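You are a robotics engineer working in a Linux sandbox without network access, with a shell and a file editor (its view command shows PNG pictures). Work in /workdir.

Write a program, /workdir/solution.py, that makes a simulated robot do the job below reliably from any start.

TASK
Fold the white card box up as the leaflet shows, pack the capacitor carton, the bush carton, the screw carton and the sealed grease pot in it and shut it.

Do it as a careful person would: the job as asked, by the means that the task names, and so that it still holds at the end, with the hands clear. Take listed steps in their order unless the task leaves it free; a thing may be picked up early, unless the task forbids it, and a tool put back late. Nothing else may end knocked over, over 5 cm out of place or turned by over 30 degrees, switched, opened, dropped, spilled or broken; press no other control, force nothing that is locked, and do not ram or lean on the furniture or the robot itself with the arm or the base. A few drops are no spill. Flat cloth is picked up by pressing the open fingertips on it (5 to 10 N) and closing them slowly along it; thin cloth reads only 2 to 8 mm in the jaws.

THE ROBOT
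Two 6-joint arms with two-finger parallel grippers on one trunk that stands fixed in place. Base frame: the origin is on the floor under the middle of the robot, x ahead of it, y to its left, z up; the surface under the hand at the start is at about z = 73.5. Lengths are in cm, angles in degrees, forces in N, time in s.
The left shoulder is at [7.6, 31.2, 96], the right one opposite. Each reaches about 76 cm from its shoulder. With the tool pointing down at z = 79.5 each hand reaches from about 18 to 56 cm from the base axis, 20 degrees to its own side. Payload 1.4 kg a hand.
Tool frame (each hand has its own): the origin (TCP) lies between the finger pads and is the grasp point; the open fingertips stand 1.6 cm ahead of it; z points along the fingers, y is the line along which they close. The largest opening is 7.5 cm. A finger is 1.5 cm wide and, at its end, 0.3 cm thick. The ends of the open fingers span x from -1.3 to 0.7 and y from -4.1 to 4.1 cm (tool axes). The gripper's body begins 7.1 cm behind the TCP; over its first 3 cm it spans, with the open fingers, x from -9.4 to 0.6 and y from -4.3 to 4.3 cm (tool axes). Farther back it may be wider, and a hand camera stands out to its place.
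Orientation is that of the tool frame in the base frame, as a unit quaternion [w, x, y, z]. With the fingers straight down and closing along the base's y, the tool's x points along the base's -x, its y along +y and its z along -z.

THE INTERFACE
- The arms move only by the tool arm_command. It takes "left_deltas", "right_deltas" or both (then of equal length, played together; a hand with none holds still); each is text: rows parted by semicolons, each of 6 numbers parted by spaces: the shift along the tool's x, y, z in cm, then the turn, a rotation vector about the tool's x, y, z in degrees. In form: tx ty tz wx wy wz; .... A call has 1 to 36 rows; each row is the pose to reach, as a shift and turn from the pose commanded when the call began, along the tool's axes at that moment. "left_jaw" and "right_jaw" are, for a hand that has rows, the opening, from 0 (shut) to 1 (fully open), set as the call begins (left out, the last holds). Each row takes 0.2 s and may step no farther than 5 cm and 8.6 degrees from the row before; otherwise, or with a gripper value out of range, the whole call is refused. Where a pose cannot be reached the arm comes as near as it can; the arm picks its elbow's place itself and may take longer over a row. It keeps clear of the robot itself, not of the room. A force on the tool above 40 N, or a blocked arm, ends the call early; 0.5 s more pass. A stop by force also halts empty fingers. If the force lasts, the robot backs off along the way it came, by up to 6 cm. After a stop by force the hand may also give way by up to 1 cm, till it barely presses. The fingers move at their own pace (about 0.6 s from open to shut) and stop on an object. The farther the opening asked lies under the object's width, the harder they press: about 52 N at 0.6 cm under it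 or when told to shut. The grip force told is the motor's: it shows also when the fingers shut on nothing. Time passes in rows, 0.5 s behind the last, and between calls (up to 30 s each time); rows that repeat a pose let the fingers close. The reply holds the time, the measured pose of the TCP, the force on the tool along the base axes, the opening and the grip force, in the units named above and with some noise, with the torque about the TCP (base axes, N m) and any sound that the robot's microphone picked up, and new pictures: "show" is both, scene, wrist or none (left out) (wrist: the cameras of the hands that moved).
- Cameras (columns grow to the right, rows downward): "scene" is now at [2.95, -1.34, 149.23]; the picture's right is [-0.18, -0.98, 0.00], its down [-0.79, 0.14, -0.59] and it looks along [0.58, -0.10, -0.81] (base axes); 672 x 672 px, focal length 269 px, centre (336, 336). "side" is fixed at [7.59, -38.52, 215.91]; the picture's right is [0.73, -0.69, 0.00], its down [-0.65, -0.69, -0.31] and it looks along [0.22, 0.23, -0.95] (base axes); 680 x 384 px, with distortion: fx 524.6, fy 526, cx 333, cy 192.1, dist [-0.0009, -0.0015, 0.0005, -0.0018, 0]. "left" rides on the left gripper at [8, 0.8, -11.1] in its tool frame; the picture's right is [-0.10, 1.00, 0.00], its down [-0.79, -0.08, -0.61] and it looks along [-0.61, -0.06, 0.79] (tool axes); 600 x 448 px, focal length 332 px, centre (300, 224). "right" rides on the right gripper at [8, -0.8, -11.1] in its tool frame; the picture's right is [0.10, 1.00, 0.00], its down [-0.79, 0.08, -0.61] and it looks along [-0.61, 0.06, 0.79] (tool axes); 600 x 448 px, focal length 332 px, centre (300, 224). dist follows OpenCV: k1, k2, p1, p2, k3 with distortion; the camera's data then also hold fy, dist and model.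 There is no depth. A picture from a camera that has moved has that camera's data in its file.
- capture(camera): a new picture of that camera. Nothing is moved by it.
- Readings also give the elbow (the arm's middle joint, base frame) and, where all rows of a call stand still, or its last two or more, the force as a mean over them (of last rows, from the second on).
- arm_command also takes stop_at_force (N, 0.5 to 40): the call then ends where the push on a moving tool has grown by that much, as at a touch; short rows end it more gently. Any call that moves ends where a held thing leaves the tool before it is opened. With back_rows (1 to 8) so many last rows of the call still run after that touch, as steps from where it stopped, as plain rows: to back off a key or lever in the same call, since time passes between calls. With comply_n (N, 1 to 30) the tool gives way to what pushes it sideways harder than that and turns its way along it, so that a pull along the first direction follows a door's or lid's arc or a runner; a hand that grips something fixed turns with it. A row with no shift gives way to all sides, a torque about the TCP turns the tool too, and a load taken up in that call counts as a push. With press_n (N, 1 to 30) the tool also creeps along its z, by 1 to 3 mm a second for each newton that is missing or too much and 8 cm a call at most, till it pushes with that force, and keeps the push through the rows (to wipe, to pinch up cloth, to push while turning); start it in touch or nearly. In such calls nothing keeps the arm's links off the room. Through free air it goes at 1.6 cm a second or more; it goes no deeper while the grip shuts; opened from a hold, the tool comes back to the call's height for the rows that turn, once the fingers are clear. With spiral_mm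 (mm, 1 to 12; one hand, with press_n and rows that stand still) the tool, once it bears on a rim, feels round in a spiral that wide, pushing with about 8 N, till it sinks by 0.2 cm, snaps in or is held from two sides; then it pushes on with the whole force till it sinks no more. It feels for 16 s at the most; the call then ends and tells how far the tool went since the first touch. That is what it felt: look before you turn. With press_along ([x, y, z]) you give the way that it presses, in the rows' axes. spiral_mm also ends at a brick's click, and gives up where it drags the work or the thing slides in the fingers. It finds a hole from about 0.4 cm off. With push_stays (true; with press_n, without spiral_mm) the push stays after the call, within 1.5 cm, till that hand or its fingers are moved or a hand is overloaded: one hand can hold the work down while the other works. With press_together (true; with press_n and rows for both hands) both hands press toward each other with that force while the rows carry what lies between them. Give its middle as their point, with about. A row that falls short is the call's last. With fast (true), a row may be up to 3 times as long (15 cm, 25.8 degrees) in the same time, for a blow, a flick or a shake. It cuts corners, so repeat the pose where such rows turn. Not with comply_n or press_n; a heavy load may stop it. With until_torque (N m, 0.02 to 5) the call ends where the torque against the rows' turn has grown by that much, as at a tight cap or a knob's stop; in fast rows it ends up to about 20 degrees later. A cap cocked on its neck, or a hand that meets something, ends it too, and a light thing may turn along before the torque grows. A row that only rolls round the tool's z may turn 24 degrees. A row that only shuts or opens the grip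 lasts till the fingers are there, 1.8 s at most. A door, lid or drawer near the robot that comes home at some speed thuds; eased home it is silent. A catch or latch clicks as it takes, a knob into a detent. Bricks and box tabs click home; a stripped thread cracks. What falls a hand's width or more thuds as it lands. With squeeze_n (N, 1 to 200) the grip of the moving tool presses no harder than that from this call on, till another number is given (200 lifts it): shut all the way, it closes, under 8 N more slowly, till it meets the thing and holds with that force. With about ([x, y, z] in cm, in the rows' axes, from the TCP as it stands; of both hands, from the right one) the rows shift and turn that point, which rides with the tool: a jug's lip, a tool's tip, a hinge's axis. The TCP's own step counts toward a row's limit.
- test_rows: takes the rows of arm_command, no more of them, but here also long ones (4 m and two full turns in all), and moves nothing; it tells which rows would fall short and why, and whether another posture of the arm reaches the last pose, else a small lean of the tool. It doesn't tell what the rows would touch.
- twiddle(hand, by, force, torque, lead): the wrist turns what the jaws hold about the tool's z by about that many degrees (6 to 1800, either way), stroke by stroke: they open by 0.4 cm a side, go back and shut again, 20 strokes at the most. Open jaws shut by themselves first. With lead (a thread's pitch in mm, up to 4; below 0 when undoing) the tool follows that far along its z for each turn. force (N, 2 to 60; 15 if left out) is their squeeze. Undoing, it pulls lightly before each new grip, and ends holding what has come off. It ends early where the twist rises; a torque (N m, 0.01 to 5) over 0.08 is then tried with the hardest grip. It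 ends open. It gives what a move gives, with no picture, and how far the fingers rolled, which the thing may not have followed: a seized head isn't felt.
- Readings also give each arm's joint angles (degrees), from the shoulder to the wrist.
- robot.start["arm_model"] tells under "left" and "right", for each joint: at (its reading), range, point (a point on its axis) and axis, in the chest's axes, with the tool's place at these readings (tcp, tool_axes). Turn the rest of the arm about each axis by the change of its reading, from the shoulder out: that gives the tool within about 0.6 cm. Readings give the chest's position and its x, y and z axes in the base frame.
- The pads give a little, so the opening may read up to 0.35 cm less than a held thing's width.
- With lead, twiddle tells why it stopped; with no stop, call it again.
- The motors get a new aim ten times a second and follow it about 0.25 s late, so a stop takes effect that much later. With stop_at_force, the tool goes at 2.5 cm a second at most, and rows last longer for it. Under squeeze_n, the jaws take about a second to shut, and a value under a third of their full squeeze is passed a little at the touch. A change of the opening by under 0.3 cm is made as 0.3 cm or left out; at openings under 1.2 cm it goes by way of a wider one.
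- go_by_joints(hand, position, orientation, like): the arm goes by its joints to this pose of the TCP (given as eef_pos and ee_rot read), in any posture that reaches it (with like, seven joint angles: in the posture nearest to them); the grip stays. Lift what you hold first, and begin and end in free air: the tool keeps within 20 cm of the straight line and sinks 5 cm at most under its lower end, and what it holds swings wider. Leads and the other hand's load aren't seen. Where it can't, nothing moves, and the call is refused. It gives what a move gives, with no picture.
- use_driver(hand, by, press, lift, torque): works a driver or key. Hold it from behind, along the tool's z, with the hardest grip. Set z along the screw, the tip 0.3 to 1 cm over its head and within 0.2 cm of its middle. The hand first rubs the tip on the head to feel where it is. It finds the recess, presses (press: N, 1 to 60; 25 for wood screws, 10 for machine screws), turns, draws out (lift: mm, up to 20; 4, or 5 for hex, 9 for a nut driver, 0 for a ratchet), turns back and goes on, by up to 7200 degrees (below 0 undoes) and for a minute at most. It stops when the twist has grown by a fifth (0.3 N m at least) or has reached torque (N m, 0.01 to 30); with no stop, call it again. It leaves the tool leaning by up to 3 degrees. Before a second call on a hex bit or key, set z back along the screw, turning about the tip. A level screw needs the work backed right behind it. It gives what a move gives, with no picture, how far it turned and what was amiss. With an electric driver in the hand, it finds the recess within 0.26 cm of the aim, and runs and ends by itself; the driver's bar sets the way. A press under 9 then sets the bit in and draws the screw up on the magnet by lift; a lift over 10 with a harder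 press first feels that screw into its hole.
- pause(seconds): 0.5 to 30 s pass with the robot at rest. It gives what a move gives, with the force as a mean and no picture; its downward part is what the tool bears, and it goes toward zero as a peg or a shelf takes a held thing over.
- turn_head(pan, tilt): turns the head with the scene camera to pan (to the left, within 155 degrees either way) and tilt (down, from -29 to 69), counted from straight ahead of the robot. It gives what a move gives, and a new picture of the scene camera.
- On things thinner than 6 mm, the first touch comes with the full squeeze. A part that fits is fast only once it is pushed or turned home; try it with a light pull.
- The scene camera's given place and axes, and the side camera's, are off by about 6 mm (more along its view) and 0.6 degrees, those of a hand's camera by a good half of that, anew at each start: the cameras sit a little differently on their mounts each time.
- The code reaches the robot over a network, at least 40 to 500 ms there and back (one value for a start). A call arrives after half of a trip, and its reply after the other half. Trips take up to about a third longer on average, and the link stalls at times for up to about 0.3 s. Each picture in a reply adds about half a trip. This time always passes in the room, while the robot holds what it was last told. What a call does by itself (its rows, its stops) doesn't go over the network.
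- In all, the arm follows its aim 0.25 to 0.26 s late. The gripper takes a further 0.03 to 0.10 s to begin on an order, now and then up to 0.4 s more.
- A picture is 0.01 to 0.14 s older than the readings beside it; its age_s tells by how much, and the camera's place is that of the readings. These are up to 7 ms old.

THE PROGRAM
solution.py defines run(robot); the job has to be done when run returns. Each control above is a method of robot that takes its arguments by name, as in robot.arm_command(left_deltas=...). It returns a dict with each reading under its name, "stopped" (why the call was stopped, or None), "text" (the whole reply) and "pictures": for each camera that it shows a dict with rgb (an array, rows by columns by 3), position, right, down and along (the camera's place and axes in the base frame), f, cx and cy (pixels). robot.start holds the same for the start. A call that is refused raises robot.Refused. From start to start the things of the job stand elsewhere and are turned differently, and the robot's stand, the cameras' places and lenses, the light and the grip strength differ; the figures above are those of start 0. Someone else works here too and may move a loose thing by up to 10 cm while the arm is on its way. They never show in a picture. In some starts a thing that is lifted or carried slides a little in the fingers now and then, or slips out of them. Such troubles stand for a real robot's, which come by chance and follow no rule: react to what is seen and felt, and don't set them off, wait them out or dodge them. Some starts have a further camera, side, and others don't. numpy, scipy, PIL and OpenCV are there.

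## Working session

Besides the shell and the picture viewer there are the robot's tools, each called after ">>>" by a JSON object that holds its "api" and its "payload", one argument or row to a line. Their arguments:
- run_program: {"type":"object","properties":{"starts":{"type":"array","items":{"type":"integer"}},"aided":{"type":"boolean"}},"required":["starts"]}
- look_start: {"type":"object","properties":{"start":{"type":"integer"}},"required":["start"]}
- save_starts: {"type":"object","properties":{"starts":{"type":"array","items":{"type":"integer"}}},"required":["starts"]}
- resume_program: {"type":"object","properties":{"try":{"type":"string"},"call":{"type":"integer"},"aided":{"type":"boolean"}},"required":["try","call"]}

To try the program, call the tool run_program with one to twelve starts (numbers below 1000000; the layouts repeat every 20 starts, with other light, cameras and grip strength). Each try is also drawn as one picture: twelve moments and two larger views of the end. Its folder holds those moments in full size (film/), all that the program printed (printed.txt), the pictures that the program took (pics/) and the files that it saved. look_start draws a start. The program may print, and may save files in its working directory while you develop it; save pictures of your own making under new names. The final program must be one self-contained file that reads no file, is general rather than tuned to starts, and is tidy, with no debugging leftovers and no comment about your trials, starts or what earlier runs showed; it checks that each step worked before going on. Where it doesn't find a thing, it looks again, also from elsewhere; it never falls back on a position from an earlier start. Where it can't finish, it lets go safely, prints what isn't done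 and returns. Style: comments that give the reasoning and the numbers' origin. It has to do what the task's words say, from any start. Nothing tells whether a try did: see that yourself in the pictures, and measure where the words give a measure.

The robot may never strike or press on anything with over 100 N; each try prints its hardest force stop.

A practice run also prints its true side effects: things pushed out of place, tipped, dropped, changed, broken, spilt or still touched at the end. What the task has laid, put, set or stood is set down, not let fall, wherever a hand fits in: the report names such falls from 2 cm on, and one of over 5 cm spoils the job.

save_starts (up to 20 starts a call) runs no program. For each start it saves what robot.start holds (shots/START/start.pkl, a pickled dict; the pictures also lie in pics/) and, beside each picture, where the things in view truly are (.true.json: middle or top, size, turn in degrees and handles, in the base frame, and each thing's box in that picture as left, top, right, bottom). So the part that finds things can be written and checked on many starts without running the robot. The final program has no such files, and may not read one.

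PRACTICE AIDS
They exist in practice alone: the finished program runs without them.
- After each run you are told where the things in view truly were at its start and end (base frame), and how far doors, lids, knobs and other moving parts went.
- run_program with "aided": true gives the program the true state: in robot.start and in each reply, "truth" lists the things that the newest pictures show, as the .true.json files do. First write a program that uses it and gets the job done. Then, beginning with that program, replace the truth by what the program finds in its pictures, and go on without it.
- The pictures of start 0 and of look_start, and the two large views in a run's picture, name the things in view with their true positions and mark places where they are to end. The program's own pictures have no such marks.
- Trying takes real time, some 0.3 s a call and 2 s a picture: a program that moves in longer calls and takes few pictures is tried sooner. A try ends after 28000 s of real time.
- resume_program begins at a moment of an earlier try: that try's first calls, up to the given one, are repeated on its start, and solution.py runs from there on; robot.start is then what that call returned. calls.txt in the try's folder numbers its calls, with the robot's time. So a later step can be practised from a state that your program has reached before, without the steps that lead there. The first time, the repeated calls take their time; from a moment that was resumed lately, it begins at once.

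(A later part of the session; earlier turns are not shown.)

View /workdir/tmp/all0.png

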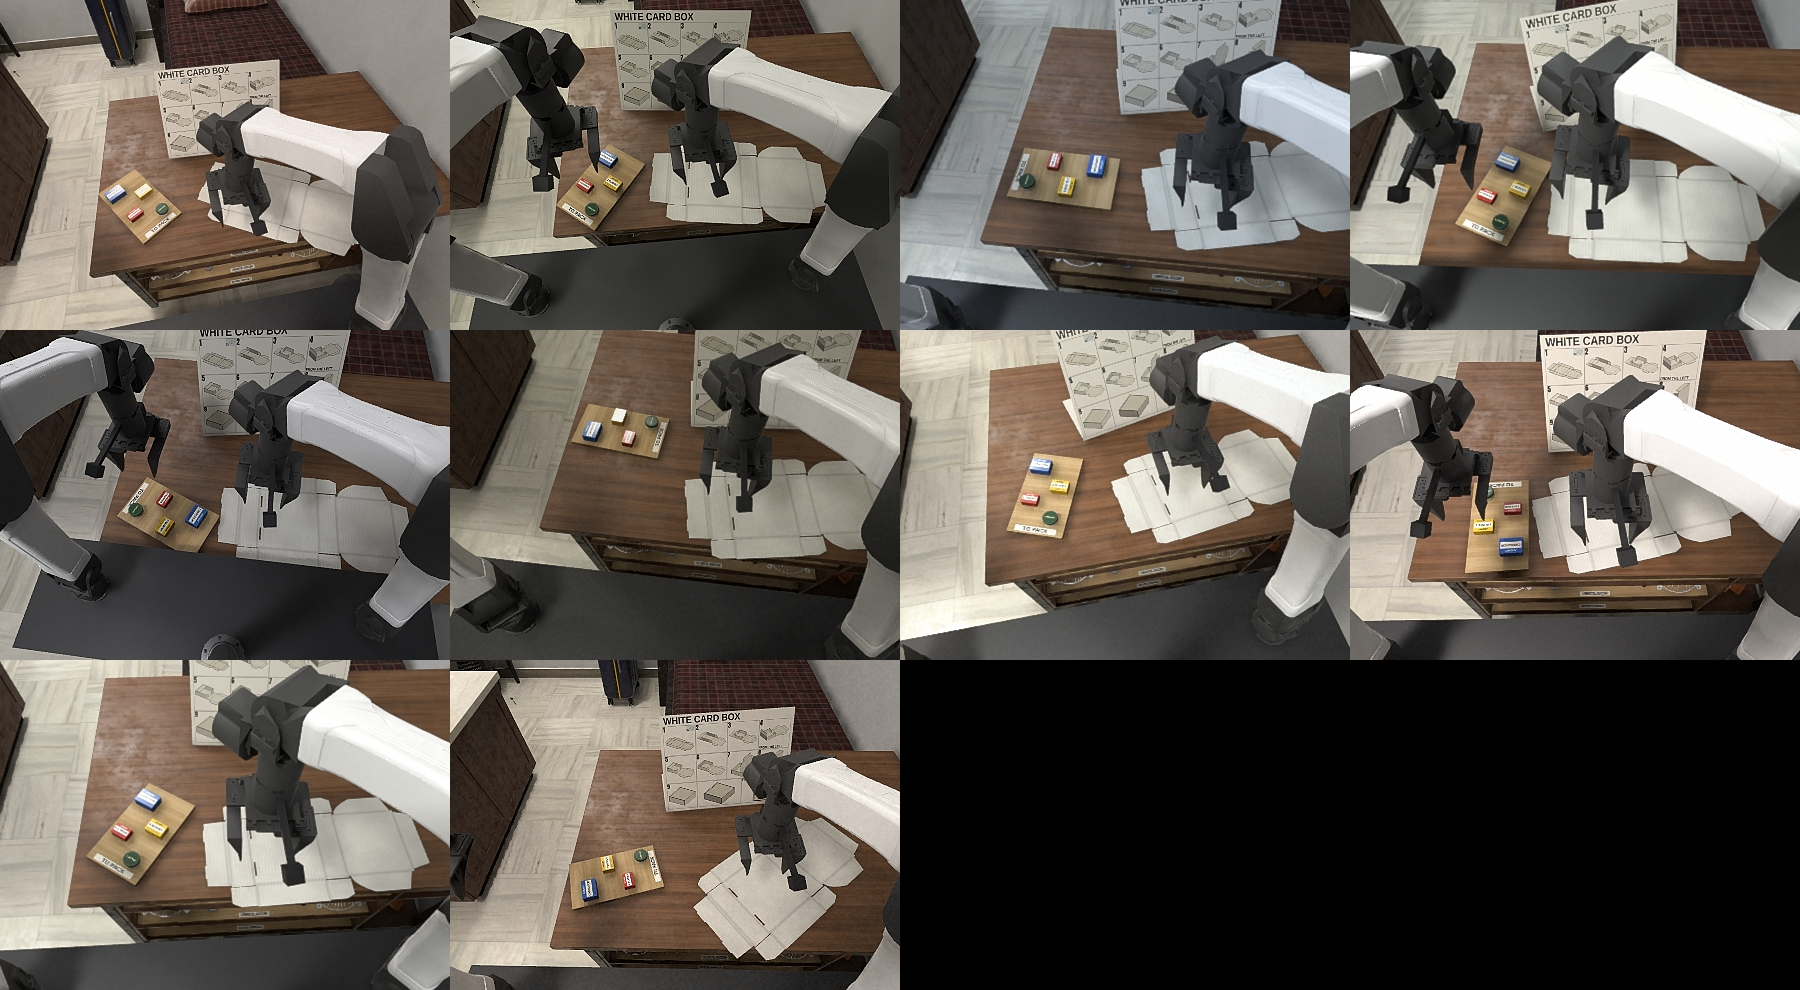

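View /workdir/tmp/all1.png

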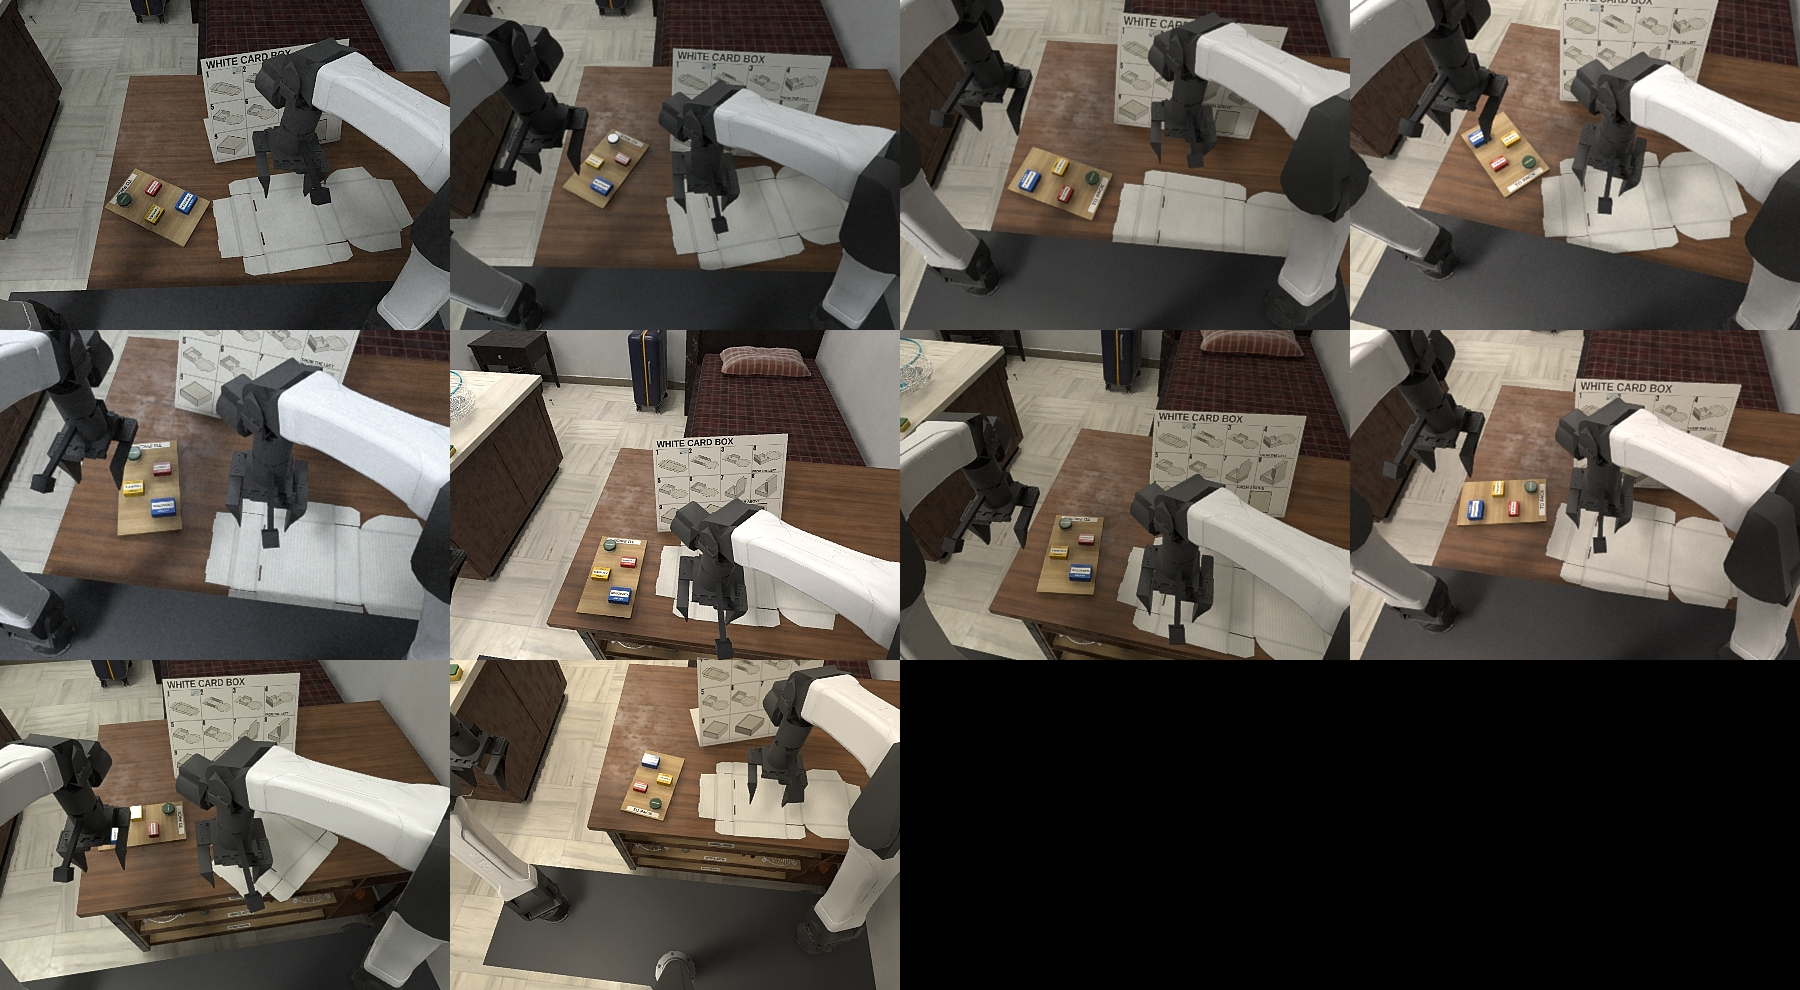

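```bash
cd /workdir; cat > tmp/summ.py <<'E'
import json,glob,pickle
import numpy as np
for i in range(20):
    T={}
    for f in glob.glob(f'shots/{i}/pics/*.true.json'):
        for t in json.load(open(f))['things']: T[t['name']]=t
    s=pickle.load(open(f'shots/{i}/start.pkl','rb'))
    b=T['white card box']
    print(i,'box',b['centre'],b['size'],b['yaw'],'inside',T.get('white card box inside',{}).get('size'),'side' in s['pictures'], s['head pan, tilt'], 'chest',s['chest position'], 'L',s['left_eef_pos'],'R',s['right_eef_pos'])
    print('    ',[(n[:7],T[n]['centre'],T[n]['size'],T[n]['yaw']) for n in T if not n.startswith('white')])
E
python3 tmp/summ.py
```

```text
0 box [50.9, -21.1, 73.6] [18.3, 17.3, 0.3] 151.0 inside [15.6, 13.6] True [-10.1, 53.8] chest [-0.01, 0.01, 96.0] L [32.08, 53.58, 94.89] R [32.09, -9.19, 94.81]
     [('capacit', [58.7, 26.7, 75.8], [5.6, 4.0, 2.2], -54.0), ('bush ca', [58.0, 17.5, 75.7], [4.8, 3.4, 2.0], -54.0), ('screw c', [49.8, 20.3, 75.6], [4.4, 3.0, 1.8], -54.0), ('sealed ', [49.8, 11.7, 75.7], [4.0, 4.0, 2.1], -54.0)]
1 box [37.6, -16.0, 73.6] [18.3, 17.3, 0.3] 172.0 inside [15.6, 13.6] True [-4.6, 64.9] chest [0.0, 0.02, 96.02] L [28.55, 17.23, 102.02] R [26.25, -7.77, 97.93]
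     [('capacit', [46.7, 17.5, 75.8], [5.6, 4.0, 2.2], -127.0), ('bush ca', [37.7, 15.5, 75.7], [4.8, 3.4, 2.0], -127.0), ('screw c', [38.0, 24.1, 75.6], [4.4, 3.0, 1.8], -127.0), ('sealed ', [29.8, 21.5, 75.7], [4.0, 4.0, 2.1], -127.0), ('spares ', [38.6, 19.2, 74.1], [15.0, 26.0, 1.2], -127.0)]
2 box [47.4, -18.6, 73.6] [18.3, 17.3, 0.3] -168.0 inside [15.6, 13.6] True [6.0, 59.8] chest [0.0, 0.0, 96.0] L [24.38, 48.14, 100.23] R [31.97, -9.86, 94.76]
     [('capacit', [50.1, 13.9, 75.8], [5.6, 4.0, 2.2], 177.0), ('bush ca', [43.4, 20.2, 75.7], [4.8, 3.4, 2.0], 177.0), ('screw c', [50.6, 24.9, 75.6], [4.4, 3.0, 1.8], 177.0), ('sealed ', [43.9, 30.2, 75.7], [4.0, 4.0, 2.1], 177.0)]
3 box [35.9, -12.2, 73.6] [18.3, 17.3, 0.3] 179.0 inside [15.6, 13.6] True [2.0, 62.1] chest [-0.01, -0.01, 96.0] L [30.33, 25.29, 94.77] R [27.13, -2.3, 98.64]
     [('capacit', [47.0, 20.0, 75.8], [5.6, 4.0, 2.2], -112.0), ('bush ca', [38.8, 15.7, 75.7], [4.8, 3.4, 2.0], -112.0), ('screw c', [36.7, 24.1, 75.6], [4.4, 3.0, 1.8], -112.0), ('sealed ', [29.5, 19.4, 75.7], [4.0, 4.0, 2.1], -112.0), ('spares ', [38.7, 19.5, 74.1], [15.0, 26.0, 1.2], -112.0)]
4 box [32.1, -14.6, 73.6] [18.3, 17.3, 0.3] -179.0 inside [15.6, 13.6] True [7.0, 68.2] chest [0.01, -0.01, 95.99] L [31.62, 23.6, 94.75] R [26.9, -4.93, 94.77]
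     [('capacit', [29.1, 11.8, 75.8], [5.6, 4.0, 2.2], 157.0), ('bush ca', [25.0, 20.1, 75.7], [4.8, 3.4, 2.0], 157.0), ('screw c', [33.4, 21.9, 75.6], [4.4, 3.0, 1.8], 157.0), ('sealed ', [28.9, 29.3, 75.7], [4.0, 4.0, 2.1], 157.0), ('spares ', [28.8, 20.1, 74.1], [15.0, 26.0, 1.2], 157.0)]
5 box [41.6, -18.5, 73.6] [18.3, 17.3, 0.3] -171.0 inside [15.6, 13.6] True [6.3, 65.5] chest [0.03, -0.02, 96.01] L [30.73, 54.91, 94.81] R [32.66, -7.19, 94.79]
     [('capacit', [58.9, 30.7, 75.8], [5.6, 4.0, 2.2], -7.0), ('bush ca', [65.2, 24.0, 75.7], [4.8, 3.4, 2.0], -7.0), ('screw c', [57.6, 19.8, 75.6], [4.4, 3.0, 1.8], -7.0), ('sealed ', [64.0, 14.0, 75.7], [4.0, 4.0, 2.1], -7.0)]
6 box [46.7, -27.6, 73.6] [18.3, 17.3, 0.3] -171.0 inside [15.6, 13.6] True [-10.9, 62.0] chest [0.04, -0.01, 96.0] L [35.04, 49.51, 94.74] R [34.23, -19.72, 94.77]
     [('capacit', [59.6, 12.2, 75.8], [5.6, 4.0, 2.2], -109.0), ('bush ca', [51.7, 7.6, 75.7], [4.8, 3.4, 2.0], -109.0), ('screw c', [49.3, 15.9, 75.6], [4.4, 3.0, 1.8], -109.0), ('sealed ', [42.2, 10.9, 75.7], [4.0, 4.0, 2.1], -109.0)]
7 box [45.7, -11.3, 73.6] [18.3, 17.3, 0.3] -168.0 inside [15.6, 13.6] True [-0.9, 60.7] chest [0.0, -0.0, 95.98] L [33.8, 20.29, 94.79] R [26.52, -6.49, 98.39]
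     [('capacit', [35.4, 13.9, 75.8], [5.6, 4.0, 2.2], 93.0), ('bush ca', [41.1, 21.1, 75.7], [4.8, 3.4, 2.0], 93.0), ('screw c', [46.4, 14.4, 75.6], [4.4, 3.0, 1.8], 93.0), ('sealed ', [51.1, 21.6, 75.7], [4.0, 4.0, 2.1], 93.0), ('spares ', [42.8, 17.7, 74.1], [15.0, 26.0, 1.2], 93.0)]
8 box [40.6, -18.4, 73.6] [18.3, 17.3, 0.3] -178.0 inside [15.6, 13.6] True [-3.2, 61.5] chest [0.0, 0.0, 95.99] L [25.47, 47.29, 98.72] R [25.71, -9.18, 101.51]
     [('capacit', [55.3, 15.7, 75.8], [5.6, 4.0, 2.2], -123.0), ('bush ca', [46.4, 13.2, 75.7], [4.8, 3.4, 2.0], -123.0), ('screw c', [46.1, 21.8, 75.6], [4.4, 3.0, 1.8], -123.0), ('sealed ', [38.1, 18.7, 75.7], [4.0, 4.0, 2.1], -123.0)]
9 box [40.3, -24.7, 73.6] [18.3, 17.3, 0.3] -142.0 inside [15.6, 13.6] True [0.8, 55.2] chest [0.01, -0.0, 95.99] L [26.01, 45.92, 99.32] R [34.74, -18.84, 94.76]
     [('capacit', [38.6, 25.1, 75.8], [5.6, 4.0, 2.2], 16.0), ('bush ca', [47.0, 21.3, 75.7], [4.8, 3.4, 2.0], 16.0), ('screw c', [41.7, 14.6, 75.6], [4.4, 3.0, 1.8], 16.0), ('sealed ', [49.8, 11.7, 75.7], [4.0, 4.0, 2.1], 16.0)]
10 box [36.9, -18.7, 73.6] [18.3, 17.3, 0.3] -173.0 inside [15.6, 13.6] True [-1.5, 58.6] chest [-0.0, 0.0, 95.99] L [25.19, 47.49, 99.12] R [30.92, -12.73, 99.6]
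     [('capacit', [41.2, 9.3, 75.8], [5.6, 4.0, 2.2], 152.0), ('bush ca', [37.8, 17.8, 75.7], [4.8, 3.4, 2.0], 152.0), ('screw c', [46.4, 19.0, 75.6], [4.4, 3.0, 1.8], 152.0), ('sealed ', [42.5, 26.7, 75.7], [4.0, 4.0, 2.1], 152.0)]
11 box [35.3, -17.5, 73.6] [18.3, 17.3, 0.3] -168.0 inside [15.6, 13.6] True [1.1, 60.9] chest [0.01, -0.02, 96.02] L [31.48, 23.91, 102.33] R [26.88, -5.21, 94.86]
     [('capacit', [42.2, 22.7, 75.8], [5.6, 4.0, 2.2], 62.0), ('bush ca', [50.8, 26.1, 75.7], [4.8, 3.4, 2.0], 62.0), ('screw c', [52.0, 17.6, 75.6], [4.4, 3.0, 1.8], 62.0), ('sealed ', [59.7, 21.4, 75.7], [4.0, 4.0, 2.1], 62.0), ('spares ', [50.5, 22.3, 74.1], [15.0, 26.0, 1.2], 62.0)]
12 box [25.9, -14.9, 73.6] [18.3, 17.3, 0.3] 175.0 inside [15.6, 13.6] True [4.9, 65.1] chest [0.0, -0.0, 95.99] L [33.93, 29.22, 100.27] R [32.81, -6.8, 94.77]
     [('capacit', [33.6, 30.2, 75.8], [5.6, 4.0, 2.2], -16.0), ('bush ca', [38.7, 22.5, 75.7], [4.8, 3.4, 2.0], -16.0), ('screw c', [30.6, 19.6, 75.6], [4.4, 3.0, 1.8], -16.0), ('sealed ', [36.0, 12.9, 75.7], [4.0, 4.0, 2.1], -16.0), ('spares ', [35.0, 22.0, 74.1], [15.0, 26.0, 1.2], -16.0)]
13 box [33.8, -3.3, 73.6] [18.3, 17.3, 0.3] -161.0 inside [15.6, 13.6] True [12.9, 64.8] chest [0.01, -0.01, 96.01] L [28.28, 27.64, 102.25] R [27.24, 0.17, 94.79]
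     [('capacit', [43.5, 39.3, 75.8], [5.6, 4.0, 2.2], -40.0), ('bush ca', [45.1, 30.2, 75.7], [4.8, 3.4, 2.0], -40.0), ('screw c', [36.5, 30.9, 75.6], [4.4, 3.0, 1.8], -40.0), ('sealed ', [38.6, 22.5, 75.7], [4.0, 4.0, 2.1], -40.0), ('spares ', [41.4, 31.3, 74.1], [15.0, 26.0, 1.2], -40.0)]
14 box [29.9, -13.0, 73.6] [18.3, 17.3, 0.3] 179.0 inside [15.6, 13.6] True [7.1, 64.5] chest [-0.02, -0.01, 96.0] L [32.32, 26.94, 94.74] R [27.3, -2.13, 94.78]
     [('capacit', [37.5, 19.1, 75.8], [5.6, 4.0, 2.2], 103.0), ('bush ca', [41.8, 27.3, 75.7], [4.8, 3.4, 2.0], 103.0), ('screw c', [48.2, 21.6, 75.6], [4.4, 3.0, 1.8], 103.0), ('sealed ', [51.5, 29.6, 75.7], [4.0, 4.0, 2.1], 103.0), ('spares ', [44.0, 24.2, 74.1], [15.0, 26.0, 1.2], 103.0)]
15 box [49.1, -8.8, 73.6] [18.3, 17.3, 0.3] -179.0 inside [15.6, 13.6] True [7.0, 48.3] chest [0.01, 0.01, 96.01] L [21.11, 51.15, 96.8] R [27.05, -4.02, 94.77]
     [('capacit', [37.7, 20.2, 75.8], [5.6, 4.0, 2.2], 91.0), ('bush ca', [43.6, 27.3, 75.7], [4.8, 3.4, 2.0], 91.0), ('screw c', [48.7, 20.4, 75.6], [4.4, 3.0, 1.8], 91.0), ('sealed ', [53.6, 27.5, 75.7], [4.0, 4.0, 2.1], 91.0), ('spares ', [45.1, 23.9, 74.1], [15.0, 26.0, 1.2], 91.0)]
16 box [44.9, -8.2, 73.6] [18.3, 17.3, 0.3] 177.0 inside [15.6, 13.6] True [12.2, 49.4] chest [-0.01, -0.01, 96.0] L [34.96, 34.34, 96.89] R [27.36, -0.1, 94.8]
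     [('capacit', [42.2, 22.8, 75.8], [5.6, 4.0, 2.2], 98.0), ('bush ca', [47.1, 30.7, 75.7], [4.8, 3.4, 2.0], 98.0), ('screw c', [53.1, 24.5, 75.6], [4.4, 3.0, 1.8], 98.0), ('sealed ', [57.0, 32.1, 75.7], [4.0, 4.0, 2.1], 98.0), ('spares ', [49.1, 27.4, 74.1], [15.0, 26.0, 1.2], 98.0)]
17 box [33.2, -7.6, 73.6] [18.3, 17.3, 0.3] 175.0 inside [15.6, 13.6] True [8.3, 62.3] chest [0.02, -0.01, 96.0] L [32.54, 30.91, 101.95] R [27.38, 0.11, 94.77]
     [('capacit', [36.4, 35.3, 75.8], [5.6, 4.0, 2.2], 11.0), ('bush ca', [44.5, 30.8, 75.7], [4.8, 3.4, 2.0], 11.0), ('screw c', [38.6, 24.5, 75.6], [4.4, 3.0, 1.8], 11.0), ('sealed ', [46.4, 21.0, 75.7], [4.0, 4.0, 2.1], 11.0), ('spares ', [41.3, 28.6, 74.1], [15.0, 26.0, 1.2], 11.0)]
18 box [48.2, -23.5, 73.6] [18.3, 17.3, 0.3] -142.0 inside [15.6, 13.6] True [-9.1, 57.9] chest [0.0, -0.01, 95.99] L [34.73, 18.94, 94.77] R [26.4, -7.24, 98.06]
     [('capacit', [56.1, 23.3, 75.8], [5.6, 4.0, 2.2], 1.0), ('bush ca', [63.2, 17.4, 75.7], [4.8, 3.4, 2.0], 1.0), ('screw c', [56.2, 12.3, 75.6], [4.4, 3.0, 1.8], 1.0), ('sealed ', [63.3, 7.4, 75.7], [4.0, 4.0, 2.1], 1.0), ('spares ', [59.7, 15.9, 74.1], [15.0, 26.0, 1.2], 1.0)]
19 box [50.0, -22.2, 73.6] [18.3, 17.3, 0.3] -178.0 inside [15.6, 13.6] True [6.3, 68.8] chest [0.02, 0.01, 95.99] L [33.46, 51.57, 94.75] R [35.68, -17.02, 94.76]
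     [('capacit', [59.8, 15.7, 75.8], [5.6, 4.0, 2.2], -100.0), ('bush ca', [52.6, 9.9, 75.7], [4.8, 3.4, 2.0], -100.0), ('screw c', [49.0, 17.7, 75.6], [4.4, 3.0, 1.8], -100.0), ('sealed ', [42.8, 11.7, 75.7], [4.0, 4.0, 2.1], -100.0)]
```

```bash
cd /workdir; cat > base.py <<'E'
import numpy as np, cv2, time
from scipy.spatial.transform import Rotation as Rot

def quat_mat(q):
    return Rot.from_quat([q[1], q[2], q[3], q[0]]).as_matrix()
def mat_quat(R):
    x, y, z, w = Rot.from_matrix(R).as_quat(); return [w, x, y, z]
def unit(v):
    v = np.asarray(v, float); return v / np.linalg.norm(v)
def frame(z, x):
    z = unit(z); x = np.asarray(x, float); x = unit(x - z * (x @ z))
    return np.column_stack([x, np.cross(z, x), z])
def rot(axis, deg):
    return Rot.from_rotvec(unit(axis) * np.radians(deg)).as_matrix()

class Rig:
    def __init__(s, robot):
        s.robot = robot; s.last = robot.start
        s.cmd = {h: s.read(h) for h in ('left', 'right')}
    def read(s, h):
        return np.array(s.last[h + '_eef_pos'], float), quat_mat(s.last[h + '_ee_rot'])
    def move(s, jaw=None, step=3.0, turn=7.0, **kw):
        goals = {h: kw.pop(h) for h in ('left', 'right') if h in kw}
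        n = 1
        for h, (p, R) in goals.items():
            p0, R0 = s.cmd[h]
            n = max(n, int(np.ceil(np.linalg.norm(p - p0) / step)), int(np.ceil(np.degrees(Rot.from_matrix(R0.T @ R).magnitude()) / turn)))
        assert n <= 36
        args = {}
        for h, (p, R) in goals.items():
            p0, R0 = s.cmd[h]
            d = R0.T @ (np.asarray(p) - p0); w = np.degrees(Rot.from_matrix(R0.T @ R).as_rotvec())
            args[h + '_deltas'] = '; '.join(' '.join('%.3f' % v for v in np.r_[d, w] * (i + 1) / n) for i in range(n))
            s.cmd[h] = (np.asarray(p, float), R)
            if jaw is not None: args[h + '_jaw'] = jaw
        s.last = s.robot.arm_command(**args, **kw)
        return s.last
E
cat base.py > solution.py; cat >> solution.py <<'E'
def run(robot):
    r = Rig(robot)
    down = frame([0,0,-1],[-1,0,0])
    r.move(right=(np.array([25,-40,100.]), down), show='scene')
    print(r.last['text'])
    for p, pitch in (([45,-8,108],20),([52,-15,102],20),([52,0,102],20),([52,-15,92],25),([52,0,92],25)):
        R = rot([0,1,0],-pitch) @ down
        r.move(right=(np.array(p,float), R))
        o=robot.capture(camera='right')
        print(r.last['text'])
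    print(o['text'])
E
```

```text
(no output)
```

>>> {"api": "run_program", "payload": {
  "starts": [7],
  "aided": true
}}

```text
start 7: the program ran to its end; ended at 14 s after 11 calls; force stops 0; side effects: none; picture: runs/002_start7/film.png
truly, at the start (base frame, cm): white card box middle [45.7, -11.3, 73.6], turned -168.0 degrees; capacitor carton middle [35.4, 13.9, 75.8], turned 93.0 degrees; white card box inside top [45.8, -11.5, 73.8], turned -168.0 degrees; bush carton middle [41.1, 21.1, 75.7], turned 93.0 degrees; screw carton middle [46.4, 14.4, 75.6], turned 93.0 degrees; sealed grease pot middle [51.1, 21.6, 75.7], turned 93.0 degrees; spares board middle [42.8, 17.7, 74.1], turned 93.0 degrees; white card box right front ear middle [31.8, -2.8, 73.6], turned to -0.0 degrees (shut 90.0, open 0.0); white card box right side middle [34.2, -13.8, 73.6], turned to 0.0 degrees (shut 90.0, open 0.0); white card box inner wall middle [42.1, 5.5, 73.6], turned to -0.0 degrees (shut 90.0, open 0.0); white card box wall top middle [42.7, 2.7, 73.6], turned to -0.0 degrees (shut 90.0, open 0.0); white card box front wall middle [43.3, -0.3, 73.6], turned to -0.0 degrees (shut 90.0, open 0.0); white card box right back ear middle [36.6, -24.8, 73.6], turned to 0.0 degrees (shut 90.0, open 0.0); white card box left front ear middle [54.9, 2.2, 73.6], turned to -0.0 degrees (shut 90.0, open 0.0); white card box back wall middle [48.1, -22.4, 73.6], turned to -0.0 degrees (shut 90.0, open 0.0); white card box left side middle [57.3, -8.8, 73.6], turned to 0.0 degrees (shut 90.0, open 0.0)
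truly, at the end (base frame, cm): white card box middle [45.7, -11.3, 73.6], turned -168.0 degrees; capacitor carton middle [35.4, 13.9, 75.8], turned 93.0 degrees; white card box inside top [45.8, -11.5, 73.8], turned -168.0 degrees; bush carton middle [41.1, 21.1, 75.7], turned 93.0 degrees; screw carton middle [46.4, 14.4, 75.6], turned 93.0 degrees; sealed grease pot middle [51.1, 21.6, 75.7], turned 93.0 degrees; white card box left side middle [57.3, -8.8, 73.6], turned to 0.0 degrees (shut 90.0, open 0.0); white card box front wall middle [43.3, -0.3, 73.6], turned to -0.0 degrees (shut 90.0, open 0.0); white card box wall top middle [42.7, 2.7, 73.6], turned to -0.0 degrees (shut 90.0, open 0.0); white card box left front ear middle [54.9, 2.2, 73.6], turned to -0.0 degrees (shut 90.0, open 0.0); white card box back wall middle [48.1, -22.4, 73.6], turned to -0.0 degrees (shut 90.0, open 0.0); white card box right side middle [34.2, -13.8, 73.6], turned to 0.0 degrees (shut 90.0, open 0.0); white card box inner wall middle [42.1, 5.5, 73.6], turned to -0.0 degrees (shut 90.0, open 0.0); spares board middle [42.8, 17.7, 74.1], turned 93.0 degrees; white card box left back ear middle [59.6, -19.8, 73.6], turned to 0.0 degrees (shut 90.0, open 0.0); white card box right front ear middle [31.8, -2.8, 73.6], turned to -0.0 degrees (shut 90.0, open 0.0)
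truly, parts that move: white card box right front ear turns from 90 (shut) to 0 (open) degrees: -0 at the start, -0 to -0 on the way, -0 at the end; white card box right side turns from 90 (shut) to 0 (open) degrees: 0 at the start, 0 to 0 on the way, 0 at the end; white card box inner wall turns from 90 (shut) to 0 (open) degrees: -0 at the start, -0 to -0 on the way, -0 at the end; white card box wall top turns from 90 (shut) to 0 (open) degrees: -0 at the start, -0 to -0 on the way, -0 at the end; white card box front wall turns from 90 (shut) to 0 (open) degrees: -0 at the start, -0 to -0 on the way, -0 at the end; white card box right back ear turns from 90 (shut) to 0 (open) degrees: 0 at the start, 0 to 0 on the way, 0 at the end; white card box left front ear turns from 90 (shut) to 0 (open) degrees: -0 at the start, -0 to -0 on the way, -0 at the end; white card box back wall turns from 90 (shut) to 0 (open) degrees: -0 at the start, -0 to -0 on the way, -0 at the end
eft_eef_pos: [33.8, 20.3, 94.79]
left_ee_rot: [-0.001, 0.0, 1.0, -0.002]
left_ft_force: [0.3, -1.1, 0.3]
left_wrist_torque: [-0.01, 0.02, -0.03]
left_opening: 7.49
left_gripper_force: 0.1
left_joint angles: [16.6, 14.4, 0.0, 95.6, 70.0, 89.8, 16.6]
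left_elbow: [14.2, 27.51, 121.61]
right_eef_pos: [49.2, -7.87, 100.01]
right_ee_rot: [0.169, -0.001, 0.986, 0.013]
right_ft_force: [6.5, 3.4, 0.0]
right_wrist_torque: [0.24, -0.36, -0.01]
right_opening: 7.49
right_gripper_force: 0.0
right_joint angles: [27.4, 50.1, 0.0, 27.2, 84.7, 97.4, 26.1]
right_elbow: [25.7, -19.81, 112.9]
right hand out of reach, approached as far as the arm can: row 5 (row 5: joint 4 at its end (1 is at the shoulder); short by 2.9 cm and 0.0 degrees)
right joints allow a turn about the tool's z of: [90.0, -10.0]
chest position: [0.0, -0.0, 95.98]
chest axes: [[1.0, 0.0, 0.0], [0.0, 1.0, 0.0], [0.0, 0.0, 1.0]]
head pan, tilt: [-0.9, 60.7]
clock: 11.9
left_eef_pos: [33.8, 20.29, 94.79]
left_ee_rot: [-0.001, 0.001, 1.0, -0.002]
left_ft_force: [-0.4, 0.0, 0.1]
left_wrist_torque: [-0.01, 0.0, 0.01]
left_opening: 7.49
left_gripper_force: 0.1
left_joint angles: [16.6, 14.4, 0.0, 95.6, 70.0, 89.8, 16.6]
left_elbow: [14.2, 27.51, 121.61]
right_eef_pos: [47.71, -23.39, 90.12]
right_ee_rot: [0.19, 0.003, 0.982, -0.001]
right_ft_force: [5.3, 1.0, 0.9]
right_wrist_torque: [0.02, 0.06, -0.02]
right_opening: 7.49
right_gripper_force: 0.1
right_joint angles: [9.5, 24.4, 0.0, 93.1, 40.9, 93.6, 9.1]
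right_elbow: [18.69, -27.89, 119.99]
right joints allow a turn about the tool's z of: [110.0, -130.0]
chest position: [0.0, -0.0, 95.98]
chest axes: [[1.0, 0.0, 0.0], [0.0, 1.0, 0.0], [0.0, 0.0, 1.0]]
head pan, tilt: [-0.9, 60.7]
clock: 13.8
left_eef_pos: [33.8, 20.29, 94.79]
left_ee_rot: [-0.001, 0.001, 1.0, -0.002]
left_ft_force: [0.8, -1.0, 0.7]
left_wrist_torque: [-0.03, 0.06, -0.01]
left_opening: 7.49
left_gripper_force: 0.0
left_joint angles: [16.6, 14.4, 0.0, 95.6, 70.0, 89.8, 16.6]
left_elbow: [14.2, 27.51, 121.61]
right_eef_pos: [47.77, -8.33, 90.19]
right_ee_rot: [0.192, 0.001, 0.981, 0.001]
right_ft_force: [-6.4, -4.1, -1.5]
right_wrist_torque: [0.04, -0.04, 0.02]
right_opening: 7.49
right_gripper_force: 0.1
right_joint angles: [28.6, 36.1, 0.0, 74.7, 49.4, 100.2, 26.9]
right_elbow: [21.39, -21.6, 117.31]
right joints allow a turn about the tool's z of: [90.0, -150.0]
chest position: [0.0, -0.0, 95.98]
chest axes: [[1.0, 0.0, 0.0], [0.0, 1.0, 0.0], [0.0, 0.0, 1.0]]
head pan, tilt: [-0.9, 60.7]
taken
```

```bash
cd /workdir; ls -R runs/002_start7; cat runs/002_start7/calls.txt; cat runs/002_start7/printed.txt | grep -v left_ | head -50
```

```text
runs/002_start7:
calls.txt
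film
film.png
pics
printed.txt
solution.py

runs/002_start7/film:
00_0s.png
01_0s.png
02_3s.png
03_3s.png
04_3s.png
05_3s.png
06_10s.png
07_10s.png
08_10s.png
09_10s.png
10_14s.png
11_14s.png

runs/002_start7/pics:
000_left.json
000_left.png
000_right.json
000_right.png
000_scene.json
000_scene.png
000_side.json
000_side.png
001_scene.json
001_scene.png
003_right.json
003_right.png
005_right.json
005_right.png
008_right.json
008_right.png
010_right.json
010_right.png
012_right.json
012_right.png
1 3.0 s arm_command
2 6.0 s arm_command
3 6.1 s capture
4 7.7 s arm_command
5 7.8 s capture
6 9.6 s arm_command
7 9.8 s capture
8 11.9 s arm_command
9 12.1 s capture
10 13.8 s arm_command
11 14.0 s capture
clock: 3.0
right_eef_pos: [24.76, -39.93, 100.28]
right_ee_rot: [0.0, 0.001, 1.0, -0.004]
right_ft_force: [-3.1, 2.0, -1.6]
right_wrist_torque: [-0.07, -0.01, -0.07]
right_opening: 7.49
right_gripper_force: 0.1
right_joint angles: [-23.0, -4.4, 0.0, 103.6, 80.6, 90.4, -22.9]
right_elbow: [6.0, -30.01, 122.3]
right joints allow a turn about the tool's z of: [150.0, -100.0]
chest position: [0.0, -0.0, 95.98]
chest axes: [[1.0, 0.0, 0.0], [0.0, 1.0, 0.0], [0.0, 0.0, 1.0]]
head pan, tilt: [-0.9, 60.7]
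clock: 6.0
right_eef_pos: [41.53, -13.38, 106.55]
right_ee_rot: [0.148, -0.002, 0.989, 0.002]
right_ft_force: [-6.1, -3.5, -4.9]
right_wrist_torque: [0.06, -0.05, 0.04]
right_opening: 7.49
right_gripper_force: 0.0
right_joint angles: [25.4, 27.3, 0.0, 49.6, 87.5, 96.9, 24.2]
right_elbow: [18.69, -23.89, 119.52]
right hand out of reach, approached as far as the arm can: row 11 (row 11: joint 4 at its end (1 is at the shoulder); short by 0.7 cm and 0.0 degrees)
right joints allow a turn about the tool's z of: [90.0, -150.0]
chest position: [0.0, -0.0, 95.98]
chest axes: [[1.0, 0.0, 0.0], [0.0, 1.0, 0.0], [0.0, 0.0, 1.0]]
head pan, tilt: [-0.9, 60.7]
clock: 7.7
right_eef_pos: [48.22, -20.22, 100.38]
right_ee_rot: [0.146, 0.0, 0.989, -0.002]
right_ft_force: [-8.7, -1.7, -4.7]
right_wrist_torque: [-0.02, -0.02, -0.06]
right_opening: 7.49
right_gripper_force: 0.1
right_joint angles: [13.3, 32.9, 0.0, 56.0, 74.8, 94.0, 12.7]
right_elbow: [21.91, -26.21, 118.2]
right joints allow a turn about the tool's z of: [100.0, -130.0]
chest position: [0.0, -0.0, 95.98]
chest axes: [[1.0, 0.0, 0.0], [0.0, 1.0, 0.0], [0.0, 0.0, 1.0]]
head pan, tilt: [-0.9, 60.7]
clock: 9.6
right_eef_pos: [49.2, -7.87, 100.01]
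right_ee_rot: [0.169, -0.001, 0.986, 0.013]
right_ft_force: [6.5, 3.4, 0.0]
right_wrist_torque: [0.24, -0.36, -0.01]
right_opening: 7.49
right_gripper_force: 0.0
right_joint angles: [27.4, 50.1, 0.0, 27.2, 84.7, 97.4, 26.1]
right_elbow: [25.7, -19.81, 112.9]
right hand out of reach, approached as far as the arm can: row 5 (row 5: joint 4 at its end (1 is at the shoulder); short by 2.9 cm and 0.0 degrees)
```

View /workdir/runs/002_start7/pics/003_right.png

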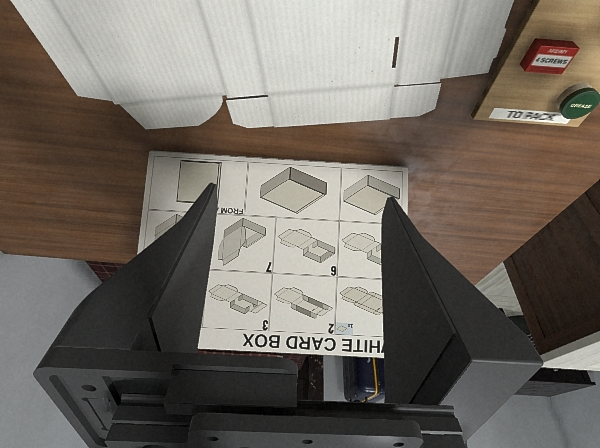

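View /workdir/runs/002_start7/pics/001_scene.png

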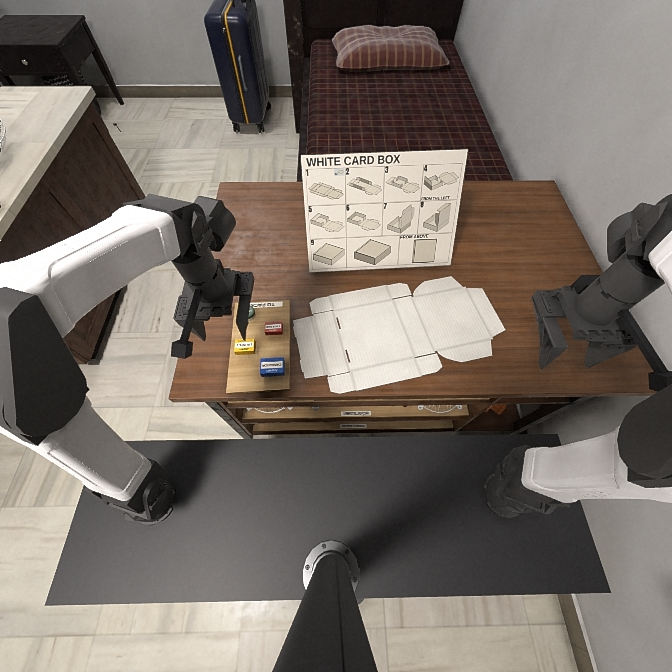

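View /workdir/runs/002_start7/film.png

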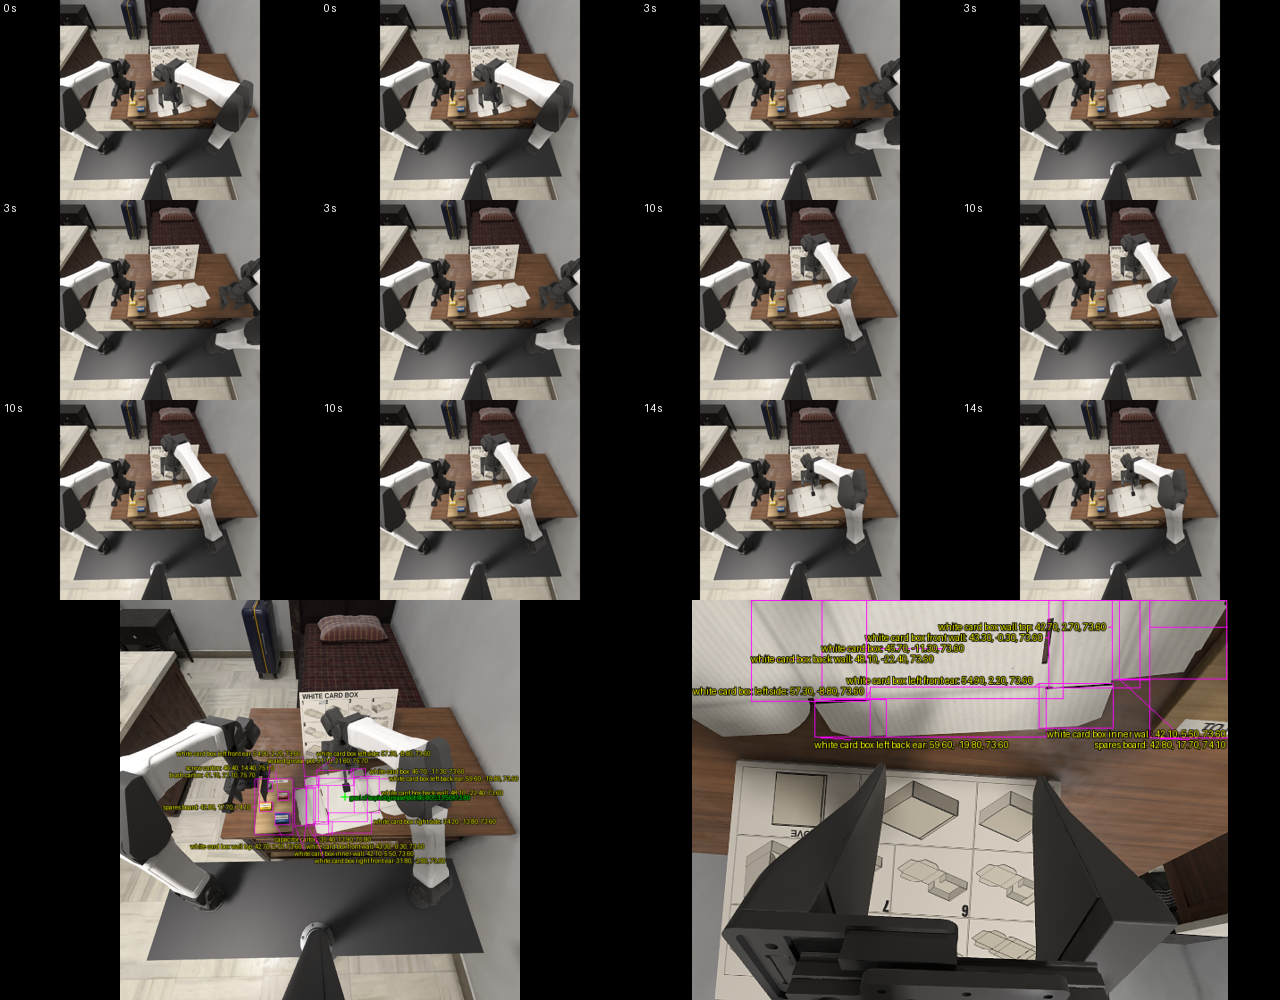

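```bash
cd /workdir; cat > dev.py <<'E'
import json, glob, numpy as np, cv2
from PIL import Image
def load(path):
    c = json.load(open(path.replace('.png', '.json')))
    c = {k: (np.array(v) if isinstance(v, list) else v) for k, v in c.items()}
    c['rgb'] = np.array(Image.open(path).convert('RGB'))
    return c
def ray(c, u, v):
    return c['along'] + c['right'] * (u - c['cx']) / c['f'] + c['down'] * (v - c['cy']) / c['f']
def onz(c, u, v, z):
    d = ray(c, u, v); return c['position'] + d * (z - c['position'][2]) / d[2]
def sheet(paths, out, cols=3, crop=None, scale=1, rot=False):
    ims = [Image.open(p).convert('RGB') if isinstance(p, str) else Image.fromarray(p) for p in paths]
    if crop: ims = [i.crop(crop) for i in ims]
    if rot: ims = [i.rotate(180) for i in ims]
    if scale != 1: ims = [i.resize((int(i.width * scale), int(i.height * scale)), Image.LANCZOS) for i in ims]
    w = max(i.width for i in ims); h = max(i.height for i in ims)
    W = Image.new('RGB', (w * cols, h * ((len(ims) + cols - 1) // cols)))
    for k, i in enumerate(ims): W.paste(i, ((k % cols) * w, (k // cols) * h))
    W.save(out)
E
python3 -c "
from dev import *
c=load('runs/002_start7/pics/001_scene.png')
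print(onz(c,309,272,73.5),onz(c,451,268,73.5)); print(ray(c,302,155),c['position'])
for p in [(170,398),(660,398),(219,182),(555,181)]: print(onz(c,*p,73.5))
"
cat base.py > solution.py; cat >> solution.py <<'E'
def run(robot):
    r = Rig(robot)
    down = frame([0,0,-1],[-1,0,0])
    for p, pitch in (([45,-10,100],45),([58,-10,98],60),([60,-4,100],70),([60,-22,100],70),([61,-22,93],55),([61,-4,93],55),([61,-4,88],45),([61,-22,88],45)):
        R = rot([0,1,0],-pitch) @ down
        r.move(right=(np.array(p,float), R), show='wrist')
        print(r.last['right_eef_pos'], r.last['stopped'])
E
```

```text
[65.73285762  6.64742578 73.5       ] [ 66.54675777 -34.7383609   73.5       ]
[ 0.96591924  0.08622381 -0.60519778] [ 2.2800e+00 -1.2000e-01  1.4837e+02]
[28.37700358 38.25482938 73.5       ]
[ 26.47588891 -76.25869838  73.5       ]
[106.67458098  38.99140386  73.5       ]
[105.2672984  -78.45090767  73.5       ]
```

>>> {"api": "run_program", "payload": {
  "starts": [7]
}}

```text
start 7: the program ran to its end; ended at 14 s after 8 calls; force stops 0; side effects: none; picture: runs/003_start7/film.png
truly, at the start (base frame, cm): white card box middle [45.7, -11.3, 73.6], turned -168.0 degrees; capacitor carton middle [35.4, 13.9, 75.8], turned 93.0 degrees; white card box inside top [45.8, -11.5, 73.8], turned -168.0 degrees; bush carton middle [41.1, 21.1, 75.7], turned 93.0 degrees; screw carton middle [46.4, 14.4, 75.6], turned 93.0 degrees; sealed grease pot middle [51.1, 21.6, 75.7], turned 93.0 degrees; spares board middle [42.8, 17.7, 74.1], turned 93.0 degrees; white card box right front ear middle [31.8, -2.8, 73.6], turned to -0.0 degrees (shut 90.0, open 0.0); white card box right side middle [34.2, -13.8, 73.6], turned to 0.0 degrees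 (shut 90.0, open 0.0); white card box inner wall middle [42.1, 5.5, 73.6], turned to -0.0 degrees (shut 90.0, open 0.0); white card box wall top middle [42.7, 2.7, 73.6], turned to -0.0 degrees (shut 90.0, open 0.0); white card box front wall middle [43.3, -0.3, 73.6], turned to -0.0 degrees (shut 90.0, open 0.0); white card box right back ear middle [36.6, -24.8, 73.6], turned to 0.0 degrees (shut 90.0, open 0.0); white card box left front ear middle [54.9, 2.2, 73.6], turned to -0.0 degrees (shut 90.0, open 0.0); white card box back wall middle [48.1, -22.4, 73.6], turned to -0.0 degrees (shut 90.0, open 0.0); white card box left side middle [57.3, -8.8, 73.6], turned to 0.0 degrees (shut 90.0, open 0.0)
truly, at the end (base frame, cm): white card box middle [45.7, -11.3, 73.6], turned -168.0 degrees; capacitor carton middle [35.4, 13.9, 75.8], turned 93.0 degrees; white card box inside top [45.8, -11.5, 73.8], turned -168.0 degrees; bush carton middle [41.1, 21.1, 75.7], turned 93.0 degrees; screw carton middle [46.4, 14.4, 75.6], turned 93.0 degrees; sealed grease pot middle [51.1, 21.6, 75.7], turned 93.0 degrees; white card box left back ear middle [59.6, -19.8, 73.6], turned to 0.0 degrees (shut 90.0, open 0.0); white card box left lid wing middle [61.0, -31.0, 73.6], turned to 0.0 degrees (shut 90.0, open 0.0); card box leaflet middle [77.2, -14.7, 86.8], turned -87.0 degrees; white card box back wall middle [48.1, -22.4, 73.6], turned to -0.0 degrees (shut 90.0, open 0.0); white card box left side middle [57.3, -8.8, 73.6], turned to 0.0 degrees (shut 90.0, open 0.0); white card box lid middle [50.4, -33.0, 73.6], turned to 0.0 degrees (shut 90.0, open 0.0); spares board middle [42.8, 17.7, 74.1], turned 93.0 degrees; white card box lid flap middle [52.6, -43.1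, 73.6], turned to 0.0 degrees (shut 90.0, open 0.0); white card box inner wall middle [42.1, 5.5, 73.6], turned to -0.0 degrees (shut 90.0, open 0.0); white card box right back ear middle [36.6, -24.8, 73.6], turned to 0.0 degrees (shut 90.0, open 0.0)
truly, parts that move: white card box right front ear turns from 90 (shut) to 0 (open) degrees: -0 at the start, -0 to -0 on the way, -0 at the end; white card box right side turns from 90 (shut) to 0 (open) degrees: 0 at the start, 0 to 0 on the way, 0 at the end; white card box inner wall turns from 90 (shut) to 0 (open) degrees: -0 at the start, -0 to -0 on the way, -0 at the end; white card box wall top turns from 90 (shut) to 0 (open) degrees: -0 at the start, -0 to -0 on the way, -0 at the end; white card box front wall turns from 90 (shut) to 0 (open) degrees: -0 at the start, -0 to -0 on the way, -0 at the end; white card box right back ear turns from 90 (shut) to 0 (open) degrees: 0 at the start, 0 to 0 on the way, 0 at the end; white card box left front ear turns from 90 (shut) to 0 (open) degrees: -0 at the start, -0 to -0 on the way, -0 at the end; white card box back wall turns from 90 (shut) to 0 (open) degrees: -0 at the start, -0 to -0 on the way, -0 at the end
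[45.1, -10.01, 100.08] None
[57.97, -10.26, 97.98] None
[59.9, -3.83, 99.88] None
[59.87, -22.22, 99.68] None
[61.01, -22.16, 93.05] None
[60.97, -4.12, 93.02] None
[61.05, -4.13, 87.97] None
[61.07, -21.89, 87.79] None
```

```bash
cd /workdir; python3 -c "
from dev import *
P=sorted(glob.glob('runs/003_start7/pics/*right.png'))[1:]
print(P)
sheet([P[i] for i in (1,2,3,4,5,6)],'tmp/a.png',3,rot=True)
"
```

```text
['runs/003_start7/pics/001_right.png', 'runs/003_start7/pics/002_right.png', 'runs/003_start7/pics/003_right.png', 'runs/003_start7/pics/005_right.png', 'runs/003_start7/pics/006_right.png', 'runs/003_start7/pics/007_right.png', 'runs/003_start7/pics/009_right.png', 'runs/003_start7/pics/010_right.png']
```

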